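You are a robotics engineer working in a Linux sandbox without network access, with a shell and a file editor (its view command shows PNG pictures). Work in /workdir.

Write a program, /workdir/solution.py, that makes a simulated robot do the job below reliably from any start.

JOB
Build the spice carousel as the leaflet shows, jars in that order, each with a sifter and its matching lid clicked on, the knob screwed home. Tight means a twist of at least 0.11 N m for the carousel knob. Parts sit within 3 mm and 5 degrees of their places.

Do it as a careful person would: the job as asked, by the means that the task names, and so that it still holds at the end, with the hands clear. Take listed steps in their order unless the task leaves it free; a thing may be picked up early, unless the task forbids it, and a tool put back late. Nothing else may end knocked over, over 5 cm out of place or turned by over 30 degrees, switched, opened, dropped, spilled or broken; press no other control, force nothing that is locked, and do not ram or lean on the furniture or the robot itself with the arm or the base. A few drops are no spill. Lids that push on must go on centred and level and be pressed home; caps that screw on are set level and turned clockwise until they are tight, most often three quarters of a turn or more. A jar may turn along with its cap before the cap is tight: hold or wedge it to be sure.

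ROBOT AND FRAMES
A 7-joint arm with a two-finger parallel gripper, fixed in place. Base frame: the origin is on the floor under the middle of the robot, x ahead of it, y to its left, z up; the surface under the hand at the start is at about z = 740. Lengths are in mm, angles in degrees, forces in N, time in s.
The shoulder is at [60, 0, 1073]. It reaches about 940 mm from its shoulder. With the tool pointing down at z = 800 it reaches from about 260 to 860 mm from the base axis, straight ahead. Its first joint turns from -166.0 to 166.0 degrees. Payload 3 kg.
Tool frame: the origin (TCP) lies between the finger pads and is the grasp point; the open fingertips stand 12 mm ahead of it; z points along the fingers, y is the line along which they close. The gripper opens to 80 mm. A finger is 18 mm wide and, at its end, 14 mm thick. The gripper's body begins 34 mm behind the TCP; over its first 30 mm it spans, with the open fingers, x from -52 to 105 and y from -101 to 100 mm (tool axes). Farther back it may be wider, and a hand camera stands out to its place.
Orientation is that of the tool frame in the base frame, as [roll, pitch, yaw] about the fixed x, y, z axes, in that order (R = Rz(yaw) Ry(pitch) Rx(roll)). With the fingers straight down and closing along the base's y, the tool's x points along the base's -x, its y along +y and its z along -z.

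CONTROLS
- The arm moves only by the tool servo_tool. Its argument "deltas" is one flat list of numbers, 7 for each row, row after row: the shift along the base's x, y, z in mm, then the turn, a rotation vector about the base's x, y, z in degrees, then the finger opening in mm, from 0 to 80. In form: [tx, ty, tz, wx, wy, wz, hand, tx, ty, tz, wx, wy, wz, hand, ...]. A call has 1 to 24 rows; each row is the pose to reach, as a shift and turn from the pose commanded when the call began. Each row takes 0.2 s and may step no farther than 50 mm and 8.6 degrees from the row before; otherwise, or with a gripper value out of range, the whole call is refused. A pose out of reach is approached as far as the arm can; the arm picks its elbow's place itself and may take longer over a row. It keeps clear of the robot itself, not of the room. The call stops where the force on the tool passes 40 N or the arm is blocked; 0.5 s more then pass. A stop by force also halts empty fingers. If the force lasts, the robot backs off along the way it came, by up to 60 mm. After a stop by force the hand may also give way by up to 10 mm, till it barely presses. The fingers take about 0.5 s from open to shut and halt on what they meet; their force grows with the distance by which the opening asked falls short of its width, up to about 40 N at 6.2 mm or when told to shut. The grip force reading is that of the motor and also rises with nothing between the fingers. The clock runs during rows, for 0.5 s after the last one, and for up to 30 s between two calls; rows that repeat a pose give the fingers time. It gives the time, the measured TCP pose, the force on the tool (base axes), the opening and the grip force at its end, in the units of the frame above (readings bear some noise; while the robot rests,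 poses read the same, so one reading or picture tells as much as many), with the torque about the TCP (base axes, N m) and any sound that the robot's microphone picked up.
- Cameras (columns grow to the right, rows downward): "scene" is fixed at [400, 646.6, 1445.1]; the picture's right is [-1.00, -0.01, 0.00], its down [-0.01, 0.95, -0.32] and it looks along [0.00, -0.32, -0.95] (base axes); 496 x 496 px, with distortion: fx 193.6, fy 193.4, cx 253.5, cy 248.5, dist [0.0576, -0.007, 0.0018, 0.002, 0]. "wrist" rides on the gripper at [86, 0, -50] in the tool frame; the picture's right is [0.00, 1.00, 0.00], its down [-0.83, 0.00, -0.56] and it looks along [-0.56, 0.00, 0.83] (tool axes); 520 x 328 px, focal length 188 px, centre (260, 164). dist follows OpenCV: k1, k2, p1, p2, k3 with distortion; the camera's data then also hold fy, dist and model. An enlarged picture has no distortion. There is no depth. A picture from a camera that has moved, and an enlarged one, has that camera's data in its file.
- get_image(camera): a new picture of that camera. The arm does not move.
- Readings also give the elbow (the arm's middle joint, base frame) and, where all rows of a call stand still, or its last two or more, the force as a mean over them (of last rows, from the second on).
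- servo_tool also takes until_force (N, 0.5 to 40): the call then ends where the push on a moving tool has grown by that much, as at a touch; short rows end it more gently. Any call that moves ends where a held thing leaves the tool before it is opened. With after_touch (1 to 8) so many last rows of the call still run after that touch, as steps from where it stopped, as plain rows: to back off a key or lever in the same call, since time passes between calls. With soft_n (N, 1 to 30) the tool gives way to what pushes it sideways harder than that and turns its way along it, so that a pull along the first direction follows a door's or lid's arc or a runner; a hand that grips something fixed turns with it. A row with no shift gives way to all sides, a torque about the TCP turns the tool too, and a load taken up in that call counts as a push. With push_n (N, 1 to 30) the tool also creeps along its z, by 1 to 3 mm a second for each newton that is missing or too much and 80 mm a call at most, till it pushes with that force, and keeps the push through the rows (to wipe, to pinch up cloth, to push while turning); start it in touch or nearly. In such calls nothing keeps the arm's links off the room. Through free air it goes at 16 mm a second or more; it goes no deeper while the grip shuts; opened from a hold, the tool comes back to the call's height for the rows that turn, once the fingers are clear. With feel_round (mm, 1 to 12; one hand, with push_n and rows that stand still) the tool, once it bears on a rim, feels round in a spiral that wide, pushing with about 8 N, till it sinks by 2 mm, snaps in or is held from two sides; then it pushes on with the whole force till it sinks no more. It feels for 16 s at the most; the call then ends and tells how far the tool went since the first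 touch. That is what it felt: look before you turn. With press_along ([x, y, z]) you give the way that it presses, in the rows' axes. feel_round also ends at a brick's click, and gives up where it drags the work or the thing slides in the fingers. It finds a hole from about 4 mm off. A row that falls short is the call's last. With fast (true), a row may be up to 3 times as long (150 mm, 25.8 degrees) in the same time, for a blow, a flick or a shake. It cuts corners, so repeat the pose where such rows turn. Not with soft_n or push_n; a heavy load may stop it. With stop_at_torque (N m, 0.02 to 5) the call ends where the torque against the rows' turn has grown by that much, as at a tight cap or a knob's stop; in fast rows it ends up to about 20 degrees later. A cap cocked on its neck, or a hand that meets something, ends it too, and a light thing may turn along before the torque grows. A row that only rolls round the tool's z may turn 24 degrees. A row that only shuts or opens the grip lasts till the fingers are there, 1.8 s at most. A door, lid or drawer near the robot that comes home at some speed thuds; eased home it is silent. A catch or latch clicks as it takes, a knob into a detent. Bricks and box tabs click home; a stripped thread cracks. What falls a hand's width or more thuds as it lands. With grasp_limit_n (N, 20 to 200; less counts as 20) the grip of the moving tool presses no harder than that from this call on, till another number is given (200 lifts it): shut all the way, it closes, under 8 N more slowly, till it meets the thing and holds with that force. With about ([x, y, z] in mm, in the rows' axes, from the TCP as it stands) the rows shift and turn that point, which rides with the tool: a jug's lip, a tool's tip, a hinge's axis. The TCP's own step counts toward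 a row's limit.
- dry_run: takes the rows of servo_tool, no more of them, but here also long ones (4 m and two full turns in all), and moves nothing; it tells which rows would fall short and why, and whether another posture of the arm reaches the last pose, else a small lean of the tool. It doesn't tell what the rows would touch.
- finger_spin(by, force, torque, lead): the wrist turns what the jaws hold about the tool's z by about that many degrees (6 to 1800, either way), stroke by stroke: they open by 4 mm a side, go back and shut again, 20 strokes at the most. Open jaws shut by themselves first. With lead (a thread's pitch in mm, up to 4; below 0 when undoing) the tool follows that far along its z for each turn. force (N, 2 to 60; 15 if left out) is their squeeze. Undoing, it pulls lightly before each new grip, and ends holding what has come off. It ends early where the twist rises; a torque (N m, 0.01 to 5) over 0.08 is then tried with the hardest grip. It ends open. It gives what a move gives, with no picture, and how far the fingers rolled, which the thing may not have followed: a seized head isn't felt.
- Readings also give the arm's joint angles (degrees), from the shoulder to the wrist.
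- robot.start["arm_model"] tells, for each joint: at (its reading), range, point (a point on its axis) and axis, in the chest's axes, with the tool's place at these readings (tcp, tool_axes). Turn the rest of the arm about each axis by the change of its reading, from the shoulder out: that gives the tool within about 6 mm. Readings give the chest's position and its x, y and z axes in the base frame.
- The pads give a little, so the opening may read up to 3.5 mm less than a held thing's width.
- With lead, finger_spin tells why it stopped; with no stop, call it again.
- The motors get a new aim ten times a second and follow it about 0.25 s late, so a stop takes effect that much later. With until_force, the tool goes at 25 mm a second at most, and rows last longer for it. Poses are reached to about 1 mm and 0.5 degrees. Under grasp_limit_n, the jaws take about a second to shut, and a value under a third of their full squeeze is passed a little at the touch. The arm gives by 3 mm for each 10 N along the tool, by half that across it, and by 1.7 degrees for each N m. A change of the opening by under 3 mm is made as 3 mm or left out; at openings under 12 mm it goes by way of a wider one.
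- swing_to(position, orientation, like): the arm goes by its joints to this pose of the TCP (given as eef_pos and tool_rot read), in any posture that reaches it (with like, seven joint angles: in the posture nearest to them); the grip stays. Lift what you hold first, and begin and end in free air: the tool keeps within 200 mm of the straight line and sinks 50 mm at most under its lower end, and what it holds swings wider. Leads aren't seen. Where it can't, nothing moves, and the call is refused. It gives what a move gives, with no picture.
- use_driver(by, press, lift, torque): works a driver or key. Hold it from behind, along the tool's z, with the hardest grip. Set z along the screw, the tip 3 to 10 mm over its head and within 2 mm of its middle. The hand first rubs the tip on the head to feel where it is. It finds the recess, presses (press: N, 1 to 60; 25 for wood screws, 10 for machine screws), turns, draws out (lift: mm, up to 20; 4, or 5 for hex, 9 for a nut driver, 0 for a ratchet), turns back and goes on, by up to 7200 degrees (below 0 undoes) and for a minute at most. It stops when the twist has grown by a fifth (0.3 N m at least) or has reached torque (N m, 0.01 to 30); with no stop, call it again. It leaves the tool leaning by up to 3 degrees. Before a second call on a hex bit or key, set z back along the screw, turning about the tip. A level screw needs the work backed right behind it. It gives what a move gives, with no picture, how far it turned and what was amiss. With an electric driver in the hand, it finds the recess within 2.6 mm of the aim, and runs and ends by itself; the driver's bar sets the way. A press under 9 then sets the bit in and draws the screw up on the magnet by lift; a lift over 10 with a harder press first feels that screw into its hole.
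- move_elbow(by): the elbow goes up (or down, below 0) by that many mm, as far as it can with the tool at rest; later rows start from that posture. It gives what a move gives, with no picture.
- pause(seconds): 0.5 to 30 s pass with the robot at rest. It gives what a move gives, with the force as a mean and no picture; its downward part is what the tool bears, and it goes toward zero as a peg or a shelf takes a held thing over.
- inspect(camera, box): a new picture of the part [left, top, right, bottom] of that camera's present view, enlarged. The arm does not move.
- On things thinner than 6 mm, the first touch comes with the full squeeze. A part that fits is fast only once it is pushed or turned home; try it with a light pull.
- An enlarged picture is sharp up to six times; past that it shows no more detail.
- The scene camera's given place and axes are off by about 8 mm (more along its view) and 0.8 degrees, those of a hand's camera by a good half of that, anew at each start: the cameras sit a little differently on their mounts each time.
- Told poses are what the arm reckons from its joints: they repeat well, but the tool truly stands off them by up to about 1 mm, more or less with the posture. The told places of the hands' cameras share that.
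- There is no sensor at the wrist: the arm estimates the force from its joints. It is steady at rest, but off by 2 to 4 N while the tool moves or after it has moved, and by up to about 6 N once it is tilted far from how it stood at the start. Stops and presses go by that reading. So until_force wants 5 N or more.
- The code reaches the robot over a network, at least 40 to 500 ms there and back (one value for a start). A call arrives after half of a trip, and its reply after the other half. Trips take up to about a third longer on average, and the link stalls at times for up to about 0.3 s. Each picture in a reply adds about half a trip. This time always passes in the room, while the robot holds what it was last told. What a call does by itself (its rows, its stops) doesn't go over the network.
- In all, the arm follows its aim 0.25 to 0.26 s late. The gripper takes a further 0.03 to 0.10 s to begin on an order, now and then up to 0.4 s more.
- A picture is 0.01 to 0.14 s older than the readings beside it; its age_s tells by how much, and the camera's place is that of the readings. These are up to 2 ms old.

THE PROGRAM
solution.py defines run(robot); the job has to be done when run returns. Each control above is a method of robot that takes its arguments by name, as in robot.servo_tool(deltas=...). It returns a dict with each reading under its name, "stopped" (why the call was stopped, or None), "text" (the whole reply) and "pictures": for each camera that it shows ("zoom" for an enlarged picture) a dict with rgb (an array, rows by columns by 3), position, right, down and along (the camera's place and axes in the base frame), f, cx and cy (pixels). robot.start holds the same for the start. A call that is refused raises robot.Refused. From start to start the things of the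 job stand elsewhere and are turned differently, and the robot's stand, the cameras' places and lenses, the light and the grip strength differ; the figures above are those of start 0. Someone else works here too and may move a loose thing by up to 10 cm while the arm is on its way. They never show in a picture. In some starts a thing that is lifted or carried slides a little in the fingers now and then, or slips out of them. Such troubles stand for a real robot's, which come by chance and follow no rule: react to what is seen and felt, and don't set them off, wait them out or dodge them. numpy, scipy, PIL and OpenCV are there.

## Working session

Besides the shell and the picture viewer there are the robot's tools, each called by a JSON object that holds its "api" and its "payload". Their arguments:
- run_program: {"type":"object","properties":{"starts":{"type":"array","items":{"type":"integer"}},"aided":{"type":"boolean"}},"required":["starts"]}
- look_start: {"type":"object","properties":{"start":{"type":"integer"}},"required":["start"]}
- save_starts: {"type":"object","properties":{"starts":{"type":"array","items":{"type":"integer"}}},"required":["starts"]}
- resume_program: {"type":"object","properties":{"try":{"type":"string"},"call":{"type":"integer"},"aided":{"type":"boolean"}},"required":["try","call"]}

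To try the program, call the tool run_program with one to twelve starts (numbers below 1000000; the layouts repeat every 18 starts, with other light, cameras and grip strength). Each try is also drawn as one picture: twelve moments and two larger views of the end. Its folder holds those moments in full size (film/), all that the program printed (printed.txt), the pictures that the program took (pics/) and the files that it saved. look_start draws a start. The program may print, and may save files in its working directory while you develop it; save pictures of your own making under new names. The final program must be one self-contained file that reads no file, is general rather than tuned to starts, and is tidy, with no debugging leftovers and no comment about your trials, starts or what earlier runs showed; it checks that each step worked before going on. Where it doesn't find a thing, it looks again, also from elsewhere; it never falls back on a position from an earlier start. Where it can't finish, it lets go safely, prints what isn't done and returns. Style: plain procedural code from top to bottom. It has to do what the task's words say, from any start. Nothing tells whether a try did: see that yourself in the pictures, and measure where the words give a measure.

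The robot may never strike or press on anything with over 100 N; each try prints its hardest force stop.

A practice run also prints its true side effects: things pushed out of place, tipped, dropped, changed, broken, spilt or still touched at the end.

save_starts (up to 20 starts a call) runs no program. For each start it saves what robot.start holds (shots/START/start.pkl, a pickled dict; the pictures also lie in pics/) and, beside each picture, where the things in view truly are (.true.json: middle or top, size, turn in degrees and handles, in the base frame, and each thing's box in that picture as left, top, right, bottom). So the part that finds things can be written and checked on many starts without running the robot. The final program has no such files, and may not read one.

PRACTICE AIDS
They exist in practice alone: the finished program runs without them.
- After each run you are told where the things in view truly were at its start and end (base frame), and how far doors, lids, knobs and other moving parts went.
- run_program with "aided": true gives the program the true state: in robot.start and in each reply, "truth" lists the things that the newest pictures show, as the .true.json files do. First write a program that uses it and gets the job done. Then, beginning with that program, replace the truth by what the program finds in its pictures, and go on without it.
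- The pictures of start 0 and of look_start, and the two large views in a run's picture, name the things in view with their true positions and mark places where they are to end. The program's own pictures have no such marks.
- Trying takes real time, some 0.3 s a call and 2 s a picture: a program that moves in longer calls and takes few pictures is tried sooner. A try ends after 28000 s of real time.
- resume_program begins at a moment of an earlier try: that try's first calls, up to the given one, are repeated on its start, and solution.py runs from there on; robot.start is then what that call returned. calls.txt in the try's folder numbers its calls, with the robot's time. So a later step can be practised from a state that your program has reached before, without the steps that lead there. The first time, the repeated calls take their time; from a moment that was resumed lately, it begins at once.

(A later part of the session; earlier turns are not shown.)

```bash
cd /workdir && ls && cat main.py
```

```text
cal1.npy
dev.py
exp1.py
exp2.py
exp3.py
g.py
g2.py
lib.py
main.py
meas.py
meas2.py
meas3.py
mont.py
pics
runs
shots
solution.py
start0
t1.py
v
work.py
"""Builds the spice carousel: glide ring, deck, jars, sifters, lids, column, collar, knob."""
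import cv2
import numpy as np
from scipy.optimize import least_squares
from scipy.spatial.transform import Rotation

TABLE = 740.0
SHOULDER = np.array([60.0, 0.0, 1073.0])
UP = np.array([0.0, 0.0, 1.0])
CLEAR = TABLE + 200

# Counter-clockwise from above, as on the leaflet.
SPICES = ("sage", "paprika", "turmeric", "garlic", "pepper")

# Every part is round: (radius, height above its foot) in mm. "rims" are circles that show from
# above, "hulls" are convex profiles, top to bottom, whose outline shows.
SHAPES = {
    "base": dict(rims=[], hulls=[[(82.5, 18), (85, 15.5), (85, 4)], [(3, 181.5), (4, 180), (4, 18)]]),
    "pocket": dict(rims=[(23.5, 20.1), (26.3, 20.1)], hulls=[]),
    "rod": dict(rims=[(3, 181.5)], hulls=[[(3, 181.5), (4, 180), (4, 166)]]),
    "ring": dict(rims=[(5.3, 10), (26, 10)], hulls=[[(26, 10), (26, 0)]]),
    "deck": dict(rims=[(4.2, 42), (14, 42)], hulls=[[(89, 8), (89, 2.5)]]),
    "jar": dict(rims=[(19.2, 60), (18.3, 78.2), (15.4, 77.5), (21.9, 68), (18.5, 68.3)],
                hulls=[[(22, 67), (22, 0)], [(19.2, 60), (19.2, 4)]]),
    "sifter": dict(rims=[(1.6, 15), (18.3, 14.5)], hulls=[[(18, 15), (18.5, 14.2), (18.5, 6.5)]]),
    "lid": dict(rims=[(22.2, 22)], hulls=[[(22.3, 22), (22.3, 0)]]),
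    "column": dict(rims=[(5.3, 88), (13.9, 88)], hulls=[[(13.9, 88), (13.9, 0)]]),
    "collar": dict(rims=[(5.3, 9), (18, 9)], hulls=[[(18, 9), (18, 0)]]),
    "knob": dict(rims=[], hulls=[[(10, 34), (16, 30.7), (19, 26), (19, 14), (18.4, 12)]]),
}
POCKET_CIRCLE = 58.0
RADIUS = dict(base=85, rod=4, pocket=26.3, ring=26, deck=89, jar=22, sifter=18.5, lid=22.3, column=14, collar=18, knob=19)
HEIGHT = dict(base=181.5, rod=181.5, pocket=20, ring=10, deck=42, jar=78, sifter=15, lid=22, column=88, collar=9, knob=34)
# Width between the pads, and height of the grasp point above the foot.
WIDTH = dict(ring=52, deck=28, jar=44, sifter=37, lid=44.6, column=28, collar=36, knob=38)
HOLD = dict(ring=13, deck=36, jar=58, sifter=18, lid=17, column=82, collar=13, knob=22)

FINGERTIP = 12.0
# A hand that leans this far lets the rod pass between the palm and the camera, by this length.
ROD_LEAN, ROD_ROOM = 38, 100.0

arm = {}
room = {}


class Trouble(Exception):
    """A step didn't work."""


def shape_of(name):
    return name.split()[-1]


def heading(point):
    return np.degrees(np.arctan2(point[1] - SHOULDER[1], point[0] - SHOULDER[0]))


def reach(point):
    return np.hypot(point[0] - SHOULDER[0], point[1] - SHOULDER[1])


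def level(angle):
    return np.array([np.cos(np.radians(angle)), np.sin(np.radians(angle)), 0.0])


def at_height(point, z):
    return np.array([point[0], point[1], z], float)


def polar(angle, radius, z):
    return at_height(SHOULDER + radius * level(angle), z)


# ---------------------------------------------------------------- moving

def attitude(yaw, lean):
    """Tool axes with the camera looking toward yaw; a positive lean swings the camera side up."""
    return Rotation.from_euler("yz", [lean, yaw], degrees=True).as_matrix() @ np.diag([-1.0, 1.0, -1.0])


def take(reply):
    arm["reply"] = reply
    arm["tcp"] = np.array(reply["eef_pos"], float)
    arm["axes"] = Rotation.from_euler("xyz", reply["tool_rot"], degrees=True).as_matrix()
    return reply


def rows_to(poses):
    rows = []
    for tcp, yaw, lean in poses:
        turn = Rotation.from_matrix(attitude(yaw, lean) @ arm["axes"].T).as_rotvec(degrees=True)
        rows += [*(tcp - arm["tcp"]), *turn, arm["grip"]]
    return [float(v) for v in rows]


def between(start, goal, step=42.0):
    """Poses from start to goal, swinging round the shoulder."""
    a, b = (np.array([heading(p), reach(p), p[2], yaw, lean]) for p, yaw, lean in (start, goal))
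    change = np.abs(b - a)
    length = np.linalg.norm([np.radians(change[0]) * max(a[1], b[1]), change[1], change[2]])
    count = int(max(1, np.ceil(length / step), np.ceil(np.hypot(change[3], change[4]) / 7.8)))
    return [(polar(*c[:3]), c[3], c[4]) for c in np.linspace(a, b, count + 1)[1:]]


def follow(robot, *goals):
    """Moves through free air along poses (tcp, yaw, lean)."""
    poses, last = [], (arm["tcp"], arm["yaw"], arm["lean"])
    for goal in goals:
        poses += between(last, goal)
        last = goal
    poses.append(last)
    for first in range(0, len(poses), 20):
        chunk = poses[first:first + 20]
        reply = take(robot.servo_tool(deltas=rows_to(chunk)))
        arm["yaw"], arm["lean"] = chunk[-1][1:]
        if reply["stopped"] or np.linalg.norm(arm["tcp"] - chunk[-1][0]) > 12:
            raise Trouble(f"the arm didn't get through: {reply['stopped']}")


def travel(robot, tcp, yaw, lean, hanging=15.0):
    """Goes up, across above everything on the table, and down."""
    z = CLEAR + hanging
    if np.linalg.norm((tcp - arm["tcp"])[:2]) < 15 and abs(yaw - arm["yaw"]) + abs(lean - arm["lean"]) < 10:
        return follow(robot, (tcp, yaw, lean))
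    goals = [(at_height(arm["tcp"], z), arm["yaw"], arm["lean"])] if arm["tcp"][2] < z - 1 else []
    if tcp[2] < z - 1:
        goals.append((at_height(tcp, z), yaw, lean))
    follow(robot, *goals, (tcp, yaw, lean))


def shift(robot, by, step=40.0, rest=1, **options):
    """A straight move from where the tool is."""
    by = np.asarray(by, float)
    count = int(np.clip(np.ceil(np.linalg.norm(by) / step), 1, 24 - rest))
    parts = [*np.linspace(0, 1, count + 1)[1:], *[1.0] * rest]
    rows = [float(v) for part in parts for v in (*(by * part), 0, 0, 0, arm["grip"])]
    return take(robot.servo_tool(deltas=rows, **options))


def set_grip(robot, opening, **options):
    arm["grip"] = float(np.clip(opening, 0, 80))
    return shift(robot, np.zeros(3), rest=2, **options)


# ---------------------------------------------------------------- choosing a posture

def linkage(angles):
    """The joints' points and axes and the tool's place and axes at these joint angles."""
    model = arm["model"]
    turn, offset, points, axes = np.eye(3), np.array(arm["reply"]["chest position"], float), [], []
    for point, axis, change in zip(model["point"], model["axis"], np.radians(angles - model["at"])):
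        points.append(turn @ point + offset)
        axes.append(turn @ axis)
        step = cv2.Rodrigues(axes[-1] * change)[0]
        turn, offset = step @ turn, step @ (offset - points[-1]) + points[-1]
    return np.array(points), np.array(axes), turn @ model["tcp"] + offset, turn @ np.transpose(model["tool_axes"])


def posture(tcp, yaw, lean):
    """The linkage that reaches a pose with the elbow up and no joint near its end, or None."""
    angles = np.array([heading(tcp), 20.0, 0.0, 115.0, 0.0, 45.0, heading(tcp) - yaw])
    goal, moving = attitude(yaw, lean), [0, 1, 3, 4, 5, 6]
    for _ in range(40):
        points, axes, place, tool = linkage(angles)
        miss = np.r_[tcp - place, 300 * cv2.Rodrigues(goal @ tool.T)[0].ravel()]
        if np.linalg.norm(miss) < 0.5:
            low, high = np.transpose(arm["model"]["range"])
            inside = (angles > low + 8).all() and (angles < high - 8).all() and angles[3] > 33
            return (points, axes) if inside else None
        jacobian = np.hstack([np.cross(axes, place - points), 300 * axes])[moving].T
        change = np.degrees(np.linalg.solve(jacobian.T @ jacobian + 30 * np.eye(6), jacobian.T @ miss))
        angles[moving] += change / max(1.0, np.abs(change).max() / 15)
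    return None


def block(xs, ys, zs, radius=0.0):
    return np.array([(x, y, z, radius) for x in xs for y in ys for z in zs], float)


def hand_balls(tcp, yaw, lean, opening):
    """The fingers, palm, camera and its counterweight as balls (x, y, z, radius)."""
    gap = opening / 2
    balls = np.vstack([
        block((-9, 0, 9), (-gap - 14, -gap, gap, gap + 14), (-8, 10)),
        block((-10, 0, 10), (-gap - 26, gap + 26), (-28,)),
        block((-21, 0, 21), np.linspace(-102, 102, 13), (-35,)),
        block((-31, 31), np.linspace(-104, 104, 13), (-90,)),
        block((-52, -40, -28), (-17, 0, 17), (-50, -97)),
        block((35, 50, 65, 80), (0,), (-84,), 10), block((80, 95, 108), (-15, 0, 15), (-50,)),
        block((121,), (-15, 15), (-82,)), block((0,), (0,), (-150, -205), 50), block((0,), (-65, 65), (-150,), 35)])
    balls[:, :3] = balls[:, :3] @ attitude(yaw, lean).T + tcp
    return balls


def forearm_balls(points, axes):
    line = np.linspace(points[4], points[3], 10)
    centres = np.vstack([line[:5] + side * axes[5] for side in (-75, 0, 75)] + [line[5:]])
    return np.column_stack([centres, np.full(len(centres), 57.0)])


def clearance(balls, posts):
    """The least gap between balls and upright posts (x, y, radius, top)."""
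    aside = np.linalg.norm(balls[:, None, :2] - posts[:, :2], axis=2) - posts[:, 2]
    above = balls[:, 2:3] - posts[:, 3]
    gaps = np.hypot(np.maximum(aside, 0), np.maximum(above, 0)) + np.minimum(np.maximum(aside, above), 0)
    return float((gaps - balls[:, 3:]).min())


def choose_attitude(tcp, leans, opening, posts, enough=18.0):
    """The (yaw, lean) at tcp that keeps the hand and forearm clear, with the gap that it leaves."""
    options = []
    for lean in leans:
        for turn in range(-105, 196, 15):
            yaw = heading(tcp) + turn
            balls = hand_balls(tcp, yaw, lean, opening)
            floor = (balls[:, 2] - balls[:, 3])[24:].min() - TABLE
            gap = min(clearance(balls, posts), 4 * floor, enough)
            options.append((0.25 * abs(lean) + 6 * (lean != 0) + 0.01 * abs(yaw - arm["yaw"]), gap, yaw, lean))
    best = None
    for cost, gap, yaw, lean in sorted(options, key=lambda o: o[0] - 2 * o[1]):
        if best and cost - 2 * gap >= best[0]:
            break
        links = posture(tcp, yaw, lean)
        if links and posture(at_height(tcp, max(CLEAR + 40, tcp[2])), yaw, lean):
            gap = min(gap, clearance(forearm_balls(*links), posts))
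            if not best or cost - 2 * gap < best[0]:
                best = cost - 2 * gap, yaw, lean, gap
    return best[1:] if best else None


# ---------------------------------------------------------------- seeing

def make_view(picture):
    smooth = cv2.GaussianBlur(np.sqrt(picture["rgb"].astype(np.float32)), (0, 0), 0.9)
    gx, gy = (cv2.Sobel(smooth, cv2.CV_32F, *order, scale=0.125) for order in ((1, 0), (0, 1)))
    xx, yy, xy = (gx * gx).sum(2), (gy * gy).sum(2), (gx * gy).sum(2)
    grain = max(float(np.percentile(xx + yy, 30)), 2e-4)
    field = np.dstack([xx - yy, 2 * xy]) / (xx + yy + 12 * grain)[..., None]
    axes = Rotation.from_matrix(np.column_stack([picture[k] for k in ("right", "down", "along")])).as_matrix()
    return dict(rgb=picture["rgb"], smooth=smooth, field=field.astype(np.float32), grain=np.sqrt(grain),
                place=np.array(picture["position"], float), axes=axes, f=picture["f"],
                centre=np.array([picture["cx"], picture["cy"]]),
                tcp=arm["tcp"], tool=arm["axes"], opening=arm["reply"]["opening"])


def camera_of(view, error=None):
    """Place, axes and focal length, corrected by the error of the camera's mount."""
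    error = arm["camera error"] if error is None else error
    axes = view["axes"] @ Rotation.from_rotvec(error[3:6], degrees=True).as_matrix()
    return view["place"] + view["axes"] @ error[:3], axes, view["f"] * (1 + error[6] / 100)


def project(view, points, error=None):
    place, axes, f = camera_of(view, error)
    local = (points - place) @ axes
    return view["centre"] + f * local[..., :2] / np.maximum(local[..., 2:], 1.0)


def sample(image, pixels):
    grid = (pixels - 0.5).astype(np.float32)
    rows = grid.reshape(-1, grid.shape[-2], 2)
    values = cv2.remap(image, rows, None, cv2.INTER_LINEAR, borderMode=cv2.BORDER_REPLICATE)
    return values.reshape(*grid.shape[:-1], -1)


def in_sight(view, points):
    """Which points lie in the picture and not behind a finger."""
    pixels = project(view, points)
    seen = ((pixels > 3) & (pixels < np.array(view["rgb"].shape[1::-1]) - 3)).all(-1)
    eye = (camera_of(view)[0] - view["tcp"]) @ view["tool"]
    local = (points - view["tcp"]) @ view["tool"]
    for side in (-10.0, 0.0, 10.0):
        part = (eye[0] - side) / np.where(np.abs(eye[0] - local[..., 0]) > 1e-3, eye[0] - local[..., 0], 1e-3)
        hit = eye + part[..., None] * (local - eye)
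        out = np.abs(hit[..., 1]) - view["opening"] / 2 - np.clip(-hit[..., 2] - 12, 0, 12) * 0.5
        seen &= ~((part > 0) & (part < 1.1) & (hit[..., 2] < 13) & (out > -1.5) & (out < 24))
    return seen


def look(robot, points=None):
    """A picture of the hand's camera, enlarged on the points if they are given."""
    if points is None:
        return make_view(robot.get_image(camera="wrist")["pictures"]["wrist"])
    place, axes = arm["mount"]
    whole = dict(arm["lens"], place=arm["tcp"] + arm["axes"] @ place, axes=arm["axes"] @ axes)
    pixels = project(whole, points)
    low, high = np.clip(pixels.min(0), 0, whole["size"]), np.clip(pixels.max(0), 0, whole["size"])
    half = np.clip(((high - low) / whole["size"]).max(), 1 / 6, 1) * whole["size"] / 2
    if half[0] > 0.48 * whole["size"][0]:
        return look(robot)
    middle = np.clip((low + high) / 2, half, whole["size"] - half)
    box = [float(v) for v in (*(middle - half), *(middle + half))]
    return make_view(robot.inspect(camera="wrist", box=box)["pictures"]["zoom"])


def circle(count):
    angles = np.linspace(0, 2 * np.pi, count, endpoint=False)
    return np.column_stack([np.cos(angles), np.sin(angles), np.zeros(count)])


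def bounds(shape, foot, margin):
    ring = circle(12) * (RADIUS[shape] + margin)
    low = 160 if shape == "rod" else 0
    return foot + np.vstack([ring + UP * low, ring + UP * (HEIGHT[shape] + 3)])


def outline(shape, eye):
    """Points and tangents of the edges that a part shows to an eye, in the part's own frame."""
    points, tangents = [], []
    rims = [(np.zeros(3), r, z) for r, z in SHAPES[shape]["rims"]]
    if shape == "deck":
        rims += [(POCKET_CIRCLE * c, r, z) for c in circle(5) for r, z in SHAPES["pocket"]["rims"]]
    for middle, r, z in rims:
        ring = circle(int(12 + 1.5 * r))
        points.append(middle + r * ring + UP * z)
        tangents.append(np.cross(UP, ring))
    for hull in SHAPES[shape]["hulls"]:
        steps = np.diff(hull, axis=0)
        normals = np.vstack([(0, 1), np.column_stack([-steps[:, 1], steps[:, 0]]), (0, -1)])
        for k, (r, z) in enumerate(hull):
            ring = circle(int(20 + 1.5 * r))
            ray = eye - r * ring - UP * z
            above, below = ((ray * (n[0] * ring + n[1] * UP)).sum(1) > 0 for n in normals[k:k + 2])
            points.append((r * ring + UP * z)[above != below])
            tangents.append(np.cross(UP, ring)[above != below])
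        for (r, z), (dr, dz), n in zip(hull, steps, normals[1:]):
            cosine = (n[0] * r - n[1] * (eye[2] - z)) / (n[0] * np.hypot(*eye[:2]) + 1e-9)
            if abs(cosine) < 1:
                slant = np.hypot(*eye[:2]) / np.linalg.norm(eye - UP * z)
                count = int(np.clip(np.hypot(dr, dz) * slant / 2, 1, 16))
                parts = (np.arange(count)[:, None] + 0.5) / count
                for sign in (-1, 1):
                    out = level(np.degrees(np.arctan2(eye[1], eye[0]) + sign * np.arccos(cosine)))
                    points.append((r + parts * dr) * out + (z + parts * dz) * UP)
                    tangents.append(np.tile(dr * out + dz * UP, (count, 1)) / np.hypot(dr, dz))
    return np.vstack(points), np.vstack(tangents)


def turn_of(pose):
    """A pose is the foot's x, y, z, the tip about x and y, and the spin about the part's own axis."""
    return (Rotation.from_rotvec([pose[3], pose[4], 0], degrees=True)
            * Rotation.from_euler("z", pose[5], degrees=True)).as_matrix()


def upright(foot, spin=0.0):
    return np.array([*foot, 0.0, 0.0, spin])


def edges_of(view, shape, pose):
    """The part's edge points in sight: in its own frame, in the picture, and their normals there."""
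    turn = turn_of(pose)
    own, tangents = outline(shape, (camera_of(view)[0] - pose[:3]) @ turn)
    points = own @ turn.T + pose[:3]
    pixels = project(view, points)
    along = project(view, points + 0.1 * tangents @ turn.T) - pixels
    normals = along[:, ::-1] * (1, -1) / (np.linalg.norm(along, axis=1)[:, None] + 1e-9)
    seen = in_sight(view, points)
    return own[seen], pixels[seen], normals[seen]


def agreement(view, pixels, normals):
    """For each point, from -1 to 1: is there an edge that runs the expected way?"""
    doubled = np.stack([normals[..., 0] ** 2 - normals[..., 1] ** 2, 2 * normals[..., 0] * normals[..., 1]], -1)
    return (sample(view["field"], pixels) * doubled).sum(-1)


def match(view, shape, pose):
    _, pixels, normals = edges_of(view, shape, pose)
    return float(agreement(view, pixels, normals).mean()) if len(pixels) > 12 else 0.0


def scan(view, shape, pose, span, step, directions=np.eye(3)[:2]):
    """The best match among poses shifted on a grid, and its score."""
    own, _, normals = edges_of(view, shape, pose)
    if len(own) < 12:
        return pose, 0.0
    ticks = np.arange(-np.ceil(span / step), np.ceil(span / step) + 1) * step
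    shifts = np.stack(np.meshgrid(ticks, ticks), -1).reshape(-1, 2) @ directions
    pixels = project(view, own @ turn_of(pose).T + pose[:3] + shifts[:, None])
    scores = agreement(view, pixels, normals).mean(1)
    best = scores.argmax()
    return pose + np.r_[shifts[best], 0, 0, 0], float(scores[best])


def nearest_edges(view, shape, pose, window):
    """Pairs each edge point of the part with the strongest step across it."""
    own, pixels, normals = edges_of(view, shape, pose)
    if len(own) < 12:
        return own, pixels, normals, np.zeros(len(own))
    offsets = np.arange(-window - 0.75, window + 0.76, 0.125)
    profile = sample(view["smooth"], pixels[:, None] + normals[:, None] * offsets[:, None])
    steps, offsets = np.linalg.norm(profile[:, 12:] - profile[:, :-12], axis=2) / 1.5, offsets[6:-6]
    best = steps.argmax(1)
    near = np.clip(steps - 0.85 * steps.max(1)[:, None], 0, None) * (np.abs(offsets - offsets[best][:, None]) < 1.5)
    found = pixels + normals * ((near * offsets).sum(1) / (near.sum(1) + 1e-9))[:, None]
    weights = steps.max(1) / (steps.max(1) + 5 * view["grain"]) * np.clip(agreement(view, found, normals), 0, 1)
    return own, found, normals, weights * (np.abs(offsets[best]) < window - 0.1)


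def misses(view, pose, pairs, error=None):
    own, found, normals, weights = pairs
    return weights * ((project(view, own @ turn_of(pose).T + pose[:3], error) - found) * normals).sum(1)


def refine(views, shape, pose, slack, windows=(3, 2, 1.5)):
    """Fits the pose to the edges; slack says how far each of its numbers is expected to be off."""
    slack = np.array(slack, float)
    free, first = slack > 0, pose.copy()

    def moved(change):
        result = first.copy()
        result[free] += change
        return result

    change = np.zeros(free.sum())
    for window in windows:
        pairs = [nearest_edges(view, shape, moved(change), window) for view in views]
        change = least_squares(
            lambda c: np.concatenate([c / slack[free]] + [misses(v, moved(c), p) for v, p in zip(views, pairs)]),
            change, loss="soft_l1", f_scale=0.3, max_nfev=12).x
    return moved(change)


def pixel_size(view, point):
    return np.linalg.norm(point - view["place"]) / view["f"]


def locate(view, shape, pose, span):
    """Finds an upright part whose height is known, within span of a guess."""
    size = pixel_size(view, pose[:3] + UP * HEIGHT[shape])
    spins = pose[5] + np.arange(-36, 36, 3.0) if shape == "deck" else [pose[5]]
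    step = max(1.5 * size, span / 40)
    pose = max((scan(view, shape, np.r_[pose[:5], spin], span, step) for spin in spins), key=lambda r: r[1])[0]
    pose = scan(view, shape, pose, 2 * step, 0.6 * size)[0]
    pose = refine([view], shape, pose, [20, 20, 0, 0, 0, 10 * (shape == "deck")])
    return pose, match(view, shape, pose)


def calibrate(robot, things):
    """Measures the error of the camera's mount on the deck, seen from several sides."""
    pose, views = things["deck"], []
    for turn, lean, height in ((0, 15, 330), (-80, 0, 250), (80, 25, 230), (170, 35, 260), (170, 10, 330)):
        yaw = heading(pose) + turn
        axes = attitude(yaw, lean)
        eye = at_height(pose, TABLE + height + 60) - level(yaw) * (height + 60) * np.tan(np.radians(30 - lean))
        tcp = eye - axes @ arm["mount"][0]
        tcp = polar(heading(tcp), np.clip(reach(tcp), 330, 700), max(tcp[2], CLEAR + 15))
        travel(robot, tcp, yaw, lean)
        view = look(robot, bounds("deck", pose[:3], 25))
        found, score = locate(view, "deck", pose, 22)
        print("calib view", found.round(1), round(score, 2))
        views.append((view, found))
    poses = [found for _, found in views]
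    pose = poses[-1].copy()
    pose[:2] = np.mean(poses, axis=0)[:2]
    for window in (2, 2.5, 1.5):
        pairs = [nearest_edges(view, "deck", p, window) for (view, _), p in zip(views, poses)]
        for k, p in enumerate(poses):
            fifths = np.round((p[5] - pose[5]) / 72) * 72
            pairs[k] = (pairs[k][0] @ turn_of(upright(np.zeros(3), fifths)).T, *pairs[k][1:])

        def residuals(x):
            placed = upright([x[7], x[8], TABLE], x[9])
            return np.concatenate([x[:7] / (4, 4, 4, 0.5, 0.5, 0.5, 0.5)]
                                  + [misses(v, placed, p, x[:7]) for (v, _), p in zip(views, pairs)])

        x = least_squares(residuals, np.r_[arm["camera error"], pose[[0, 1, 5]]], loss="soft_l1", f_scale=0.3).x
        arm["camera error"], pose = x[:7], upright([x[7], x[8], TABLE], x[9])
        poses = [pose] * len(views)
    print("calib", x.round(2), [round(match(v, "deck", pose), 2) for v, _ in views],
          [(locate(v, "deck", pose, 3)[0] - pose)[:2].round(2).tolist() for v, _ in views])
    things["deck"] = pose


def begin(robot):
    take(robot.start)
    picture = robot.start["pictures"]["wrist"]
    view = make_view(picture)
    arm["mount"] = (view["place"] - arm["tcp"]) @ arm["axes"], arm["axes"].T @ view["axes"]
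    arm["lens"] = dict(f=view["f"], centre=view["centre"], size=np.array(picture["rgb"].shape[1::-1], float))
    arm["camera error"] = np.zeros(7)
    arm["model"] = {key: np.array(value) for key, value in robot.start["arm_model"].items()}
    arm["grip"], arm["lean"] = 80.0, 0.0
    arm["yaw"] = np.degrees(np.arctan2(-arm["axes"][0, 1], arm["axes"][1, 1]))
```

```bash
cd /workdir && cat work.py && cat dev.py && cat exp3.py && cat t1.py && ls runs
```

```text
# ---------------------------------------------------------------- handling

def posts_of(things, without=None):
    """Everything that stands about as upright posts (x, y, radius, top)."""
    posts = list(room["leaflet"])
    for name, pose in things.items():
        shape = shape_of(name)
        tiers = {"base": [(85, 18), (4, 181.5)], "deck": [(89, 20), (14, 42)]}.get(shape, [(RADIUS[shape], HEIGHT[shape])])
        if name != without:
            posts += [(pose[0], pose[1], r, pose[2] + z) for r, z in tiers]
    return np.array(posts)


def hold_height(shape, lean):
    tips = FINGERTIP * np.cos(np.radians(lean)) + 9 * abs(np.sin(np.radians(lean)))
    return max(HOLD[shape], tips + 1.5)


def spread(shape):
    return WIDTH[shape] + (10 if shape == "deck" else 14)


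def holding(shape):
    return abs(arm["reply"]["opening"] - (WIDTH[shape] - 1.7)) < 3.5


def pick(robot, things, name, leans):
    """Grips a part and lifts it. Gives its pose in the hand: the foot's offset and the axes, in tool axes."""
    shape = shape_of(name)
    for _ in range(4):
        pose = things[name]
        choice = choose_attitude(pose[:3] + UP * hold_height(shape, max(leans)), leans, spread(shape), posts_of(things, name))
        print("pick", name, pose[:3].round(), round(reach(pose)), choice and np.round(choice, 1))
        if not choice or choice[2] < 0:
            raise Trouble(f"the {name} is out of reach")
        yaw, lean, _ = choice
        hold = hold_height(shape, lean)
        arm["grip"] = 80.0
        travel(robot, pose[:3] + UP * (hold + (150 if shape == "deck" else 85)), yaw, lean)
        found, score = locate(look(robot, bounds(shape, pose[:3], 14)), shape, pose, 12)
        print("  seen", (found - pose)[:2].round(1), round(score, 2))
        things[name] = found
        grasp = found[:3] + UP * hold
        arm["grip"] = spread(shape)
        follow(robot, (at_height(grasp, max(grasp[2] + 12, found[2] + HEIGHT[shape] + 20)), yaw, lean))
        if shift(robot, grasp - arm["tcp"], step=5, until_force=9)["stopped"]:
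            note("  bumped")
            shift(robot, UP * 60)
            continue
        set_grip(robot, 0)
        note("  shut")
        held = (found[:3] - arm["tcp"]) @ arm["axes"], found[5] - yaw
        if holding(shape):
            shift(robot, UP * 30, step=10)
            if holding(shape):
                return held
        set_grip(robot, spread(shape))
        shift(robot, UP * 60)
    raise Trouble(f"no grip on the {name}")


def let_go(robot, shape, rise):
    set_grip(robot, WIDTH[shape] + 9)
    shift(robot, UP * rise, step=20)


def bring_nearer(robot, things, name, held):
    """Sets a part that was taken with a leaning hand down where an upright hand reaches it."""
    shape, pose, lean = shape_of(name), things[name], arm["lean"]
    posts = posts_of(things, name)
    hold = -(arm["axes"] @ held[0])[2]
    spots = [polar(heading(pose) + a, r, TABLE) for a in range(-24, 25, 3) for r in range(600, 761, 20)]
    spots = [s for s in spots if cv2.pointPolygonTest(room["table"], (float(s[0]), float(s[1])), True) > -30]
    spots.sort(key=lambda s: 0.1 * np.linalg.norm(s - pose[:3]) - min(55, clearance(np.array([[*s, RADIUS[shape]]]), posts)))
    for spot in spots[:12]:
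        choice = choose_attitude(spot + UP * hold, [lean], spread(shape), posts)
        regrip = choose_attitude(spot + UP * HOLD[shape], [0], spread(shape), posts)
        if choice and regrip and min(choice[2], regrip[2]) > 6:
            travel(robot, spot + UP * (hold + 12), choice[0], lean, hold)
            shift(robot, UP * (spot[2] + hold - 0.5 - arm["tcp"][2]), step=3, until_force=7)
            things[name] = upright(at_height(arm["tcp"] + arm["axes"] @ held[0], TABLE))
            note("  staged")
            return let_go(robot, shape, 50)
    raise Trouble(f"no room to set the {name} down")


def fetch(robot, things, name):
    if shape_of(name) in ("ring", "deck"):
        return pick(robot, things, name, [ROD_LEAN])
    for _ in range(3):
        held = pick(robot, things, name, [0, 10, 20, 30, 38, 44])
        if arm["lean"] == 0:
            return held
        bring_nearer(robot, things, name, held)
    raise Trouble(f"no upright grip on the {name}")


def held_pose(robot, shape, held):
    """Where the part in the hand is now."""
    guess = upright(arm["tcp"] + arm["axes"] @ held[0], held[1] + arm["yaw"])
    view = look(robot, bounds(shape, guess[:3], 7))
    pose = scan(view, shape, guess, 5, 0.35, np.array([level(arm["yaw"]), UP]))[0]
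    pose = refine([view], shape, pose, [5, 5, 3, 2, 2, 3 * (shape == "deck")], (5, 3, 2, 1.5))
    print("  held", ((pose - guess)[:3] @ attitude(arm["yaw"], 0)).round(2), (np.r_[pose[3:5], 0] @ attitude(arm["yaw"], 0)).round(1), round(match(view, shape, pose), 2))
    return pose


def line_up(robot, things, name, held, target, goal, seat, entry):
    """Brings the held part's foot just over its target. Gives the target's pose and the foot's offset."""
    shape = shape_of(name)
    hold = -(arm["axes"] @ held[0])[2]
    lowest = at_height(goal, max(seat + hold, TABLE + 181.5 - ROD_ROOM if arm["lean"] else 0))
    posts = posts_of(things, name)
    posts = posts[(np.linalg.norm(posts[:, :2] - goal[:2], axis=1) > 8) | (posts[:, 2] > 30)]
    choice = choose_attitude(lowest, [arm["lean"]], WIDTH[shape] + 9, posts, 12)
    print("  place", choice and np.round(choice, 1))
    yaw, lean, _ = choice
    if lean:
        hover = at_height(goal, entry + 25 + hold) + level(yaw) * (RADIUS[shape] + 25)
    else:
        hover = at_height(goal, entry + hold + (25 if target == "rod" else 50)) + level(yaw) * (RADIUS[shape] - 10) * (target == "rod")
    travel(robot, hover, yaw, lean, hold)
    part = held_pose(robot, shape, held)
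    offset = part[:3] - arm["tcp"]
    found, score = locate(look(robot, bounds(target, goal[:3], 9)), target, goal, 6)
    print("  target", (found - goal)[:2].round(2), round(score, 2))
    over = at_height(found, entry + 4) - offset
    shift(robot, at_height(over, arm["tcp"][2]) - arm["tcp"], rest=0)
    shift(robot, over + UP * 2 - arm["tcp"], step=25)
    shift(robot, over - arm["tcp"])
    print("  over", (arm["tcp"] - over).round(2))
    return found, offset


def thread_on(robot, things, name, seat):
    """Slides a part with a bore down the rod."""
    shape = shape_of(name)
    held = fetch(robot, things, name)
    tip = TABLE + HEIGHT["rod"]
    rod, offset = line_up(robot, things, name, held, "rod", things["base"], seat, tip)
    things["base"] = rod
    floor = max(seat - offset[2] - 0.5, tip - ROD_ROOM if arm["lean"] else 0)
    shift(robot, UP * -min(16, arm["tcp"][2] - floor), step=2, until_force=7)
    note("  in")
    if arm["reply"]["stopped"]:
        take(robot.servo_tool(deltas=[0, 0, 0, 0, 0, 0, 0] * 4, push_n=8, feel_round=3, press_along=[0, 0, -1]))
        print(arm["reply"]["text"])
    shift(robot, UP * (floor - arm["tcp"][2]), step=5, until_force=9)
    note("  deep")
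    print("  foot", round(arm["tcp"][2] + offset[2] - seat, 1))
    things[name] = upright(at_height(rod, seat), held[1] + arm["yaw"])
    let_go(robot, shape, CLEAR + 20 - arm["tcp"][2])
    note("  up")


def pocket_pose(deck, number):
    return upright(deck[:3] + POCKET_CIRCLE * level(deck[5] + 72 * number))


def set_jar(robot, things, number):
    name = SPICES[number] + " jar"
    held = fetch(robot, things, name)
    deck = things["deck"]
    pocket, offset = line_up(robot, things, name, held, "pocket", pocket_pose(deck, number), deck[2] + 8, deck[2] + 20)
    shift(robot, UP * -18, step=2, until_force=7)
    note("  in")
    print("  foot", round(arm["tcp"][2] + offset[2] - deck[2] - 8, 1))
    things[name] = upright(at_height(pocket, deck[2] + 8))
    let_go(robot, "jar", 60)


def click_on(robot, things, name, number):
    shape = shape_of(name)
    held = fetch(robot, things, name)
    jar = things[SPICES[number] + " jar"]
    if shape == "sifter":
        seat, entry, target, goal = jar[2] + 71.5, jar[2] + 78, "jar", jar
    else:
        seat, entry, target, goal = jar[2] + 68, jar[2] + 86.5, "sifter", upright(jar[:3] + UP * 71.5)
    found, offset = line_up(robot, things, name, held, target, goal, seat, entry)
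    jar[:2] = found[:2]
    shift(robot, UP * (seat - entry - 6), step=2, until_force=7)
    note("  touch")
    print("  foot", round(arm["tcp"][2] + offset[2] - seat, 1))
    for force in (15, 28):
        take(robot.servo_tool(deltas=[0, 0, 0, 0, 0, 0, 0] * 8, push_n=force))
        note("  push")
        print("  foot", round(arm["tcp"][2] + offset[2] - seat, 1))
    things[name] = upright(at_height(found, seat))
    shift(robot, UP * 5)
    note("  eased")
    let_go(robot, shape, 60)


def screw_knob(robot, things, seat):
    held = fetch(robot, things, "knob")
    rod, offset = line_up(robot, things, "knob", held, "rod", things["base"], seat, TABLE + HEIGHT["rod"])
    shift(robot, UP * -20, step=2, until_force=6)
    note("  touch")
    print("  foot", round(arm["tcp"][2] + offset[2] - seat, 1))


def note(tag):
    r=arm['reply']
    extra=[l for l in r['text'].split('\n') if l.split(':')[0] not in('time','eef_pos','tool_rot','wrist_force','wrist_torque','opening','finger_force','joint angles','elbow','chest position','chest axes','mean force',"joints allow a turn about the tool's z of")]
    print(tag,'t',r['time'],r['eef_pos'],'F',r['wrist_force'],'open',r['opening'],r['finger_force'],[e[:70] for e in extra])


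def truth_things(robot):
    seen=list(robot.start['truth'])
    for h in range(-60,101,20):
        axes=attitude(h,25)
        travel(robot,polar(h,540,TABLE+390)-axes@arm['mount'][0],h,25)
        seen+=robot.get_image(camera='wrist')['truth']
        seen+=robot.inspect(camera='wrist',box=[130,82,390,246])['truth']
    out={};n=0
    for t in seen:
        w=t['name'].split();k=w[-1]
        if k=='jar':k=w[0]+' jar'
        if k=='lid':k=dict(green='sage',red='paprika',yellow='turmeric',white='garlic',black='pepper').get(w[0],w[0])+' lid'
        if shape_of(k) not in RADIUS: print('other',t);continue
        if any(np.hypot(*(p[:2]-t['centre'][:2]))<5 for p in out.values()): continue
        if k=='sifter': n+=1;k=f'{n} sifter'
        out[k]=upright([*t['centre'][:2],TABLE])
        if k.endswith('lid'): print(t)
    return out
def run(robot):
    begin(robot)
    things=truth_things(robot)
    room['leaflet']=[];room['table']=cv2.convexHull(np.float32([p[:2] for p in things.values()]))
    calibrate(robot,things)
    thread_on(robot,things,'ring',TABLE+18)
    thread_on(robot,things,'deck',TABLE+28)
    things['deck'],s=locate(look(robot,bounds('deck',things['deck'][:3],10)),'deck',things['deck'],4);print(things['deck'],s)
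    for k in range(5): set_jar(robot,things,k)
    for k in range(5): click_on(robot,things,f'{k+1} sifter',k)
    for k in range(5): click_on(robot,things,f'{SPICES[k]} lid',k)
    thread_on(robot,things,'column',TABLE+70)
    thread_on(robot,things,'collar',TABLE+158)
    screw_knob(robot,things,TABLE+167)
import pickle,time,json
exec(open('main.py').read())
class R: pass
r=R();r.start=pickle.load(open('shots/1/start.pkl','rb'));begin(r)
print(arm['yaw'],linkage(np.array([23.2,21.0,2.3,152.2,2.1,-33.0,-182.1]))[2])
t=time.time()
for rr in (340,400,460,520,580,700,780,850,885):
    print(rr,[''.join('#' if posture(polar(0,rr,z),y,l) else '.' for y in range(-105,196,15)) for z,l in((756,0),(756,40),(835,40),(980,40))])
print(time.time()-t)
002_start1
003_start1
004_start1
005_start1
006_start1
007_start1
008_start1
009_start1
010_start1
011_start1
012_start1
013_start1
014_start1
015_start1
016_start1
017_start1
```

```bash
cd /workdir && cat exp2.py && sed -n 100,125p runs/011_start1/calls.txt | cut -c1-200 && cat runs/011_start1/printed.txt | cut -c1-220 | head -80
```

```text
def run(robot):
    take(robot.start);note('start')
    def raw(tag,rows,**k):
        take(robot.servo_tool(deltas=[float(v) for r in rows for v in r],**k))
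        if tag: note(tag)
    rng=np.random.default_rng(1);home=np.array([764.3,-232.6,798.5]);yaw=41.7
    for k in range(300):
        raw('',[[0,0,0,0,0,0,0]]*3)
        a=arm['reply']['opening'],arm['reply']['finger_force'],arm['tcp'],yaw
        raw('',[[0,0,0,0,0,0,58]])
        if arm['reply']['opening']<50: print(k,'stuck',a);return
        d=home+rng.uniform(-1.2,1.2,3)-arm['tcp']
        new=41.7+rng.uniform(-25,25)
        n=int(abs(new-yaw)//20)+1
        raw('',[[*d,0,0,(new-yaw)*(j+1)/n,58] for j in range(n)]);yaw=new
    print('none')
100 176.5 s inspect
101 178.2 s servo_tool
102 181.0 s servo_tool
103 182.7 s servo_tool
104 184.2 s servo_tool
105 189.0 s servo_tool
106 190.3 s servo_tool
107 190.6 s inspect
108 191.1 s inspect
109 192.2 s servo_tool
110 193.6 s servo_tool
111 194.8 s servo_tool
112 197.7 s servo_tool
113 199.2 s servo_tool
114 200.8 s servo_tool
115 204.0 s servo_tool
116 204.2 s inspect
117 205.9 s servo_tool
118 208.5 s servo_tool
119 210.1 s servo_tool
120 211.8 s servo_tool
121 216.7 s servo_tool
122 217.9 s servo_tool
123 218.2 s inspect
124 218.6 s inspect
125 219.7 s servo_tool
calib view [532.1 222.3 740.    0.    0.  -35.2] 0.92
calib view [533.6 214.8 740.    0.    0.  -35.2] 0.91
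calib view [525.3 222.  740.    0.    0.  -35.2] 0.87
calib view [524.8 215.1 740.    0.    0.  -35.2] 0.86
calib view [523.5 215.3 740.    0.    0.  -35.2] 0.91
calib [-3.0700e+00 -2.6700e+00 -3.0800e+00  3.1000e-01  1.7000e-01 -7.0000e-02
 -1.4000e-01  5.2848e+02  2.1838e+02 -3.5080e+01] [0.92, 0.9, 0.92, 0.92, 0.91] [[-0.31, 0.05], [0.22, -0.25], [0.09, 0.0], [0.21, -0.01], [-0.2, 0.16]]
pick ring [696. 147. 740.] 653 [148.  38.  18.]
  seen [-0.1 -0. ] 0.83
  shut t 69.1 [696.8, 146.8, 757.1] F [-1.4, 0.8, 1.3] open 51.1 31.7 []
  place [147.9  38.   12. ]
  held [ 0.25 -0.13  1.1 ] [-0.3 -0.6  0. ] 0.86
  target [0.   0.15] 0.71
  over [ 0.7  -0.16  0.3 ]
  in t 80.7 [642.0, -21.0, 927.8] F [1.0, -0.7, 0.5] open 51.1 32.3 []
  deep t 86.2 [641.8, -21.1, 825.4] F [-1.2, 0.2, 3.0] open 51.1 32.3 ['stopped in row 23: the force on the tool changed by as much as was ask']
  foot 49.2
  up t 90.1 [641.5, -20.6, 959.4] F [-2.2, 0.1, 0.9] open 61.1 0.0 []
pick deck [528. 218. 740.] 517 [145.  38.  18.]
  seen [-0.3 -0.5] 0.93
  shut t 99.2 [528.1, 218.0, 776.3] F [-1.9, 2.2, 0.4] open 27.9 32.0 []
  place [147.9  38.   12. ]
  held [-0.12  0.25 -0.07] [-0.3 -0.   0. ] 0.85
  target [0.26 0.24] 0.5
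  over [0.28 0.08 0.27]
  in t 110.9 [641.7, -20.3, 945.9] F [-0.2, 0.3, -0.7] open 27.9 32.6 []
  deep t 117.0 [641.5, -20.5, 825.5] F [-1.5, 2.2, 5.1] open 27.9 31.9 ['stopped in row 24: the force on the tool changed by as much as was ask']
  foot 21.3
  up t 121.0 [641.6, -20.5, 959.3] F [-1.2, 1.0, 1.2] open 36.9 0.0 []
[640.96299836 -21.47951726 768.           0.           0.
 -32.03289359] 0.8794925002998281
pick sage jar [ 630. -309.  740.] 648 [106.5   0.   18. ]
  seen [0.1 1.1] 0.49
  shut t 130.9 [630.0, -307.2, 798.2] F [0.3, 0.9, 1.2] open 44.0 32.4 []
  place [-4.7  0.  12. ]
  held [ 0.15  0.06 -0.49] [-0.1 -0.1  0. ] 0.39
  target [ 0.6  -0.02] 0.55
  over [0.06 0.31 0.29]
  in t 146.1 [691.8, -53.0, 833.5] F [1.6, -0.3, 3.7] open 44.0 32.1 []
  foot -0.2
pick paprika jar [ 739. -582.  740.] 894 [139.4  38.   18. ]
  seen [ 0.3 -0. ] 0.7
  shut t 162.6 [738.7, -582.0, 798.1] F [-0.7, 1.6, 1.0] open 43.4 31.7 []
  staged t 170.1 [637.5, -495.2, 798.2] F [-0.9, 1.3, 0.9] open 43.4 31.7 []
pick paprika jar [ 638. -495.  740.] 761 [139.4   0.   18. ]
  seen [-0.5  0.6] 0.59
  shut t 182.7 [637.4, -494.7, 797.6] F [-0.3, 0.0, 0.6] open 43.7 32.2 []
  place [76.4  0.  10.9]
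  held [ 0.29 -0.49 -0.07] [0.3 0.1 0. ] 0.53
  target [1.05 0.91] 0.55
  over [ 0.44  0.16 -0.03]
  in t 197.7 [686.7, 17.2, 833.2] F [1.3, 0.2, 2.0] open 43.7 31.7 ['stopped in row 10: the force on the tool changed by as much as was ask']
  foot -0.3
pick turmeric jar [ 764. -233.  740.] 742 [41.7  0.  18. ]
  seen [0.9 0.5] 0.56
  shut t 210.1 [764.6, -232.4, 798.9] F [2.7, -0.8, 0.1] open 43.4 32.5 []
  place [138.3   0.   10.9]
  held [-1.25  0.48 -0.12] [ 0.2 -0.3  0. ] 0.51
  target [0.25 1.44] 0.52
  over [ 0.17 -0.43  0.62]
  in t 225.0 [621.3, 33.1, 834.7] F [2.2, 0.5, 4.3] open 43.4 32.3 []
  foot -0.1
pick garlic jar [ 681. -235.  740.] 664 [144.3   0.   18. ]
  seen [-0.3  0.5] 0.32
Traceback (most recent call last):
  File "solution.py", line 721, in run
    for k in range(5): set_jar(robot,things,k)
                       ~~~~~~~^^^^^^^^^^^^^^^^
  File "solution.py", line 648, in set_jar
    held = fetch(robot, things, name)
  File "solution.py", line 577, in fetch
    held = pick(robot, things, name, [0, 10, 20, 30, 38, 44])
  File "solution.py", line 531, in pick
    follow(robot, (at_height(grasp, max(grasp[2] + 12, found[2] + HEIGHT[shape] + 20)), yaw, lean))
    ~~~~~~^^^^^^^^^^^^^^^^^^^^^^^^^^^^^^^^^^^^^^^^^^^^^^^^^^^^^^^^^^^^^^^^^^^^^^^^^^^^^^^^^^^^^^^^^
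  File "solution.py", line 117, in follow
```

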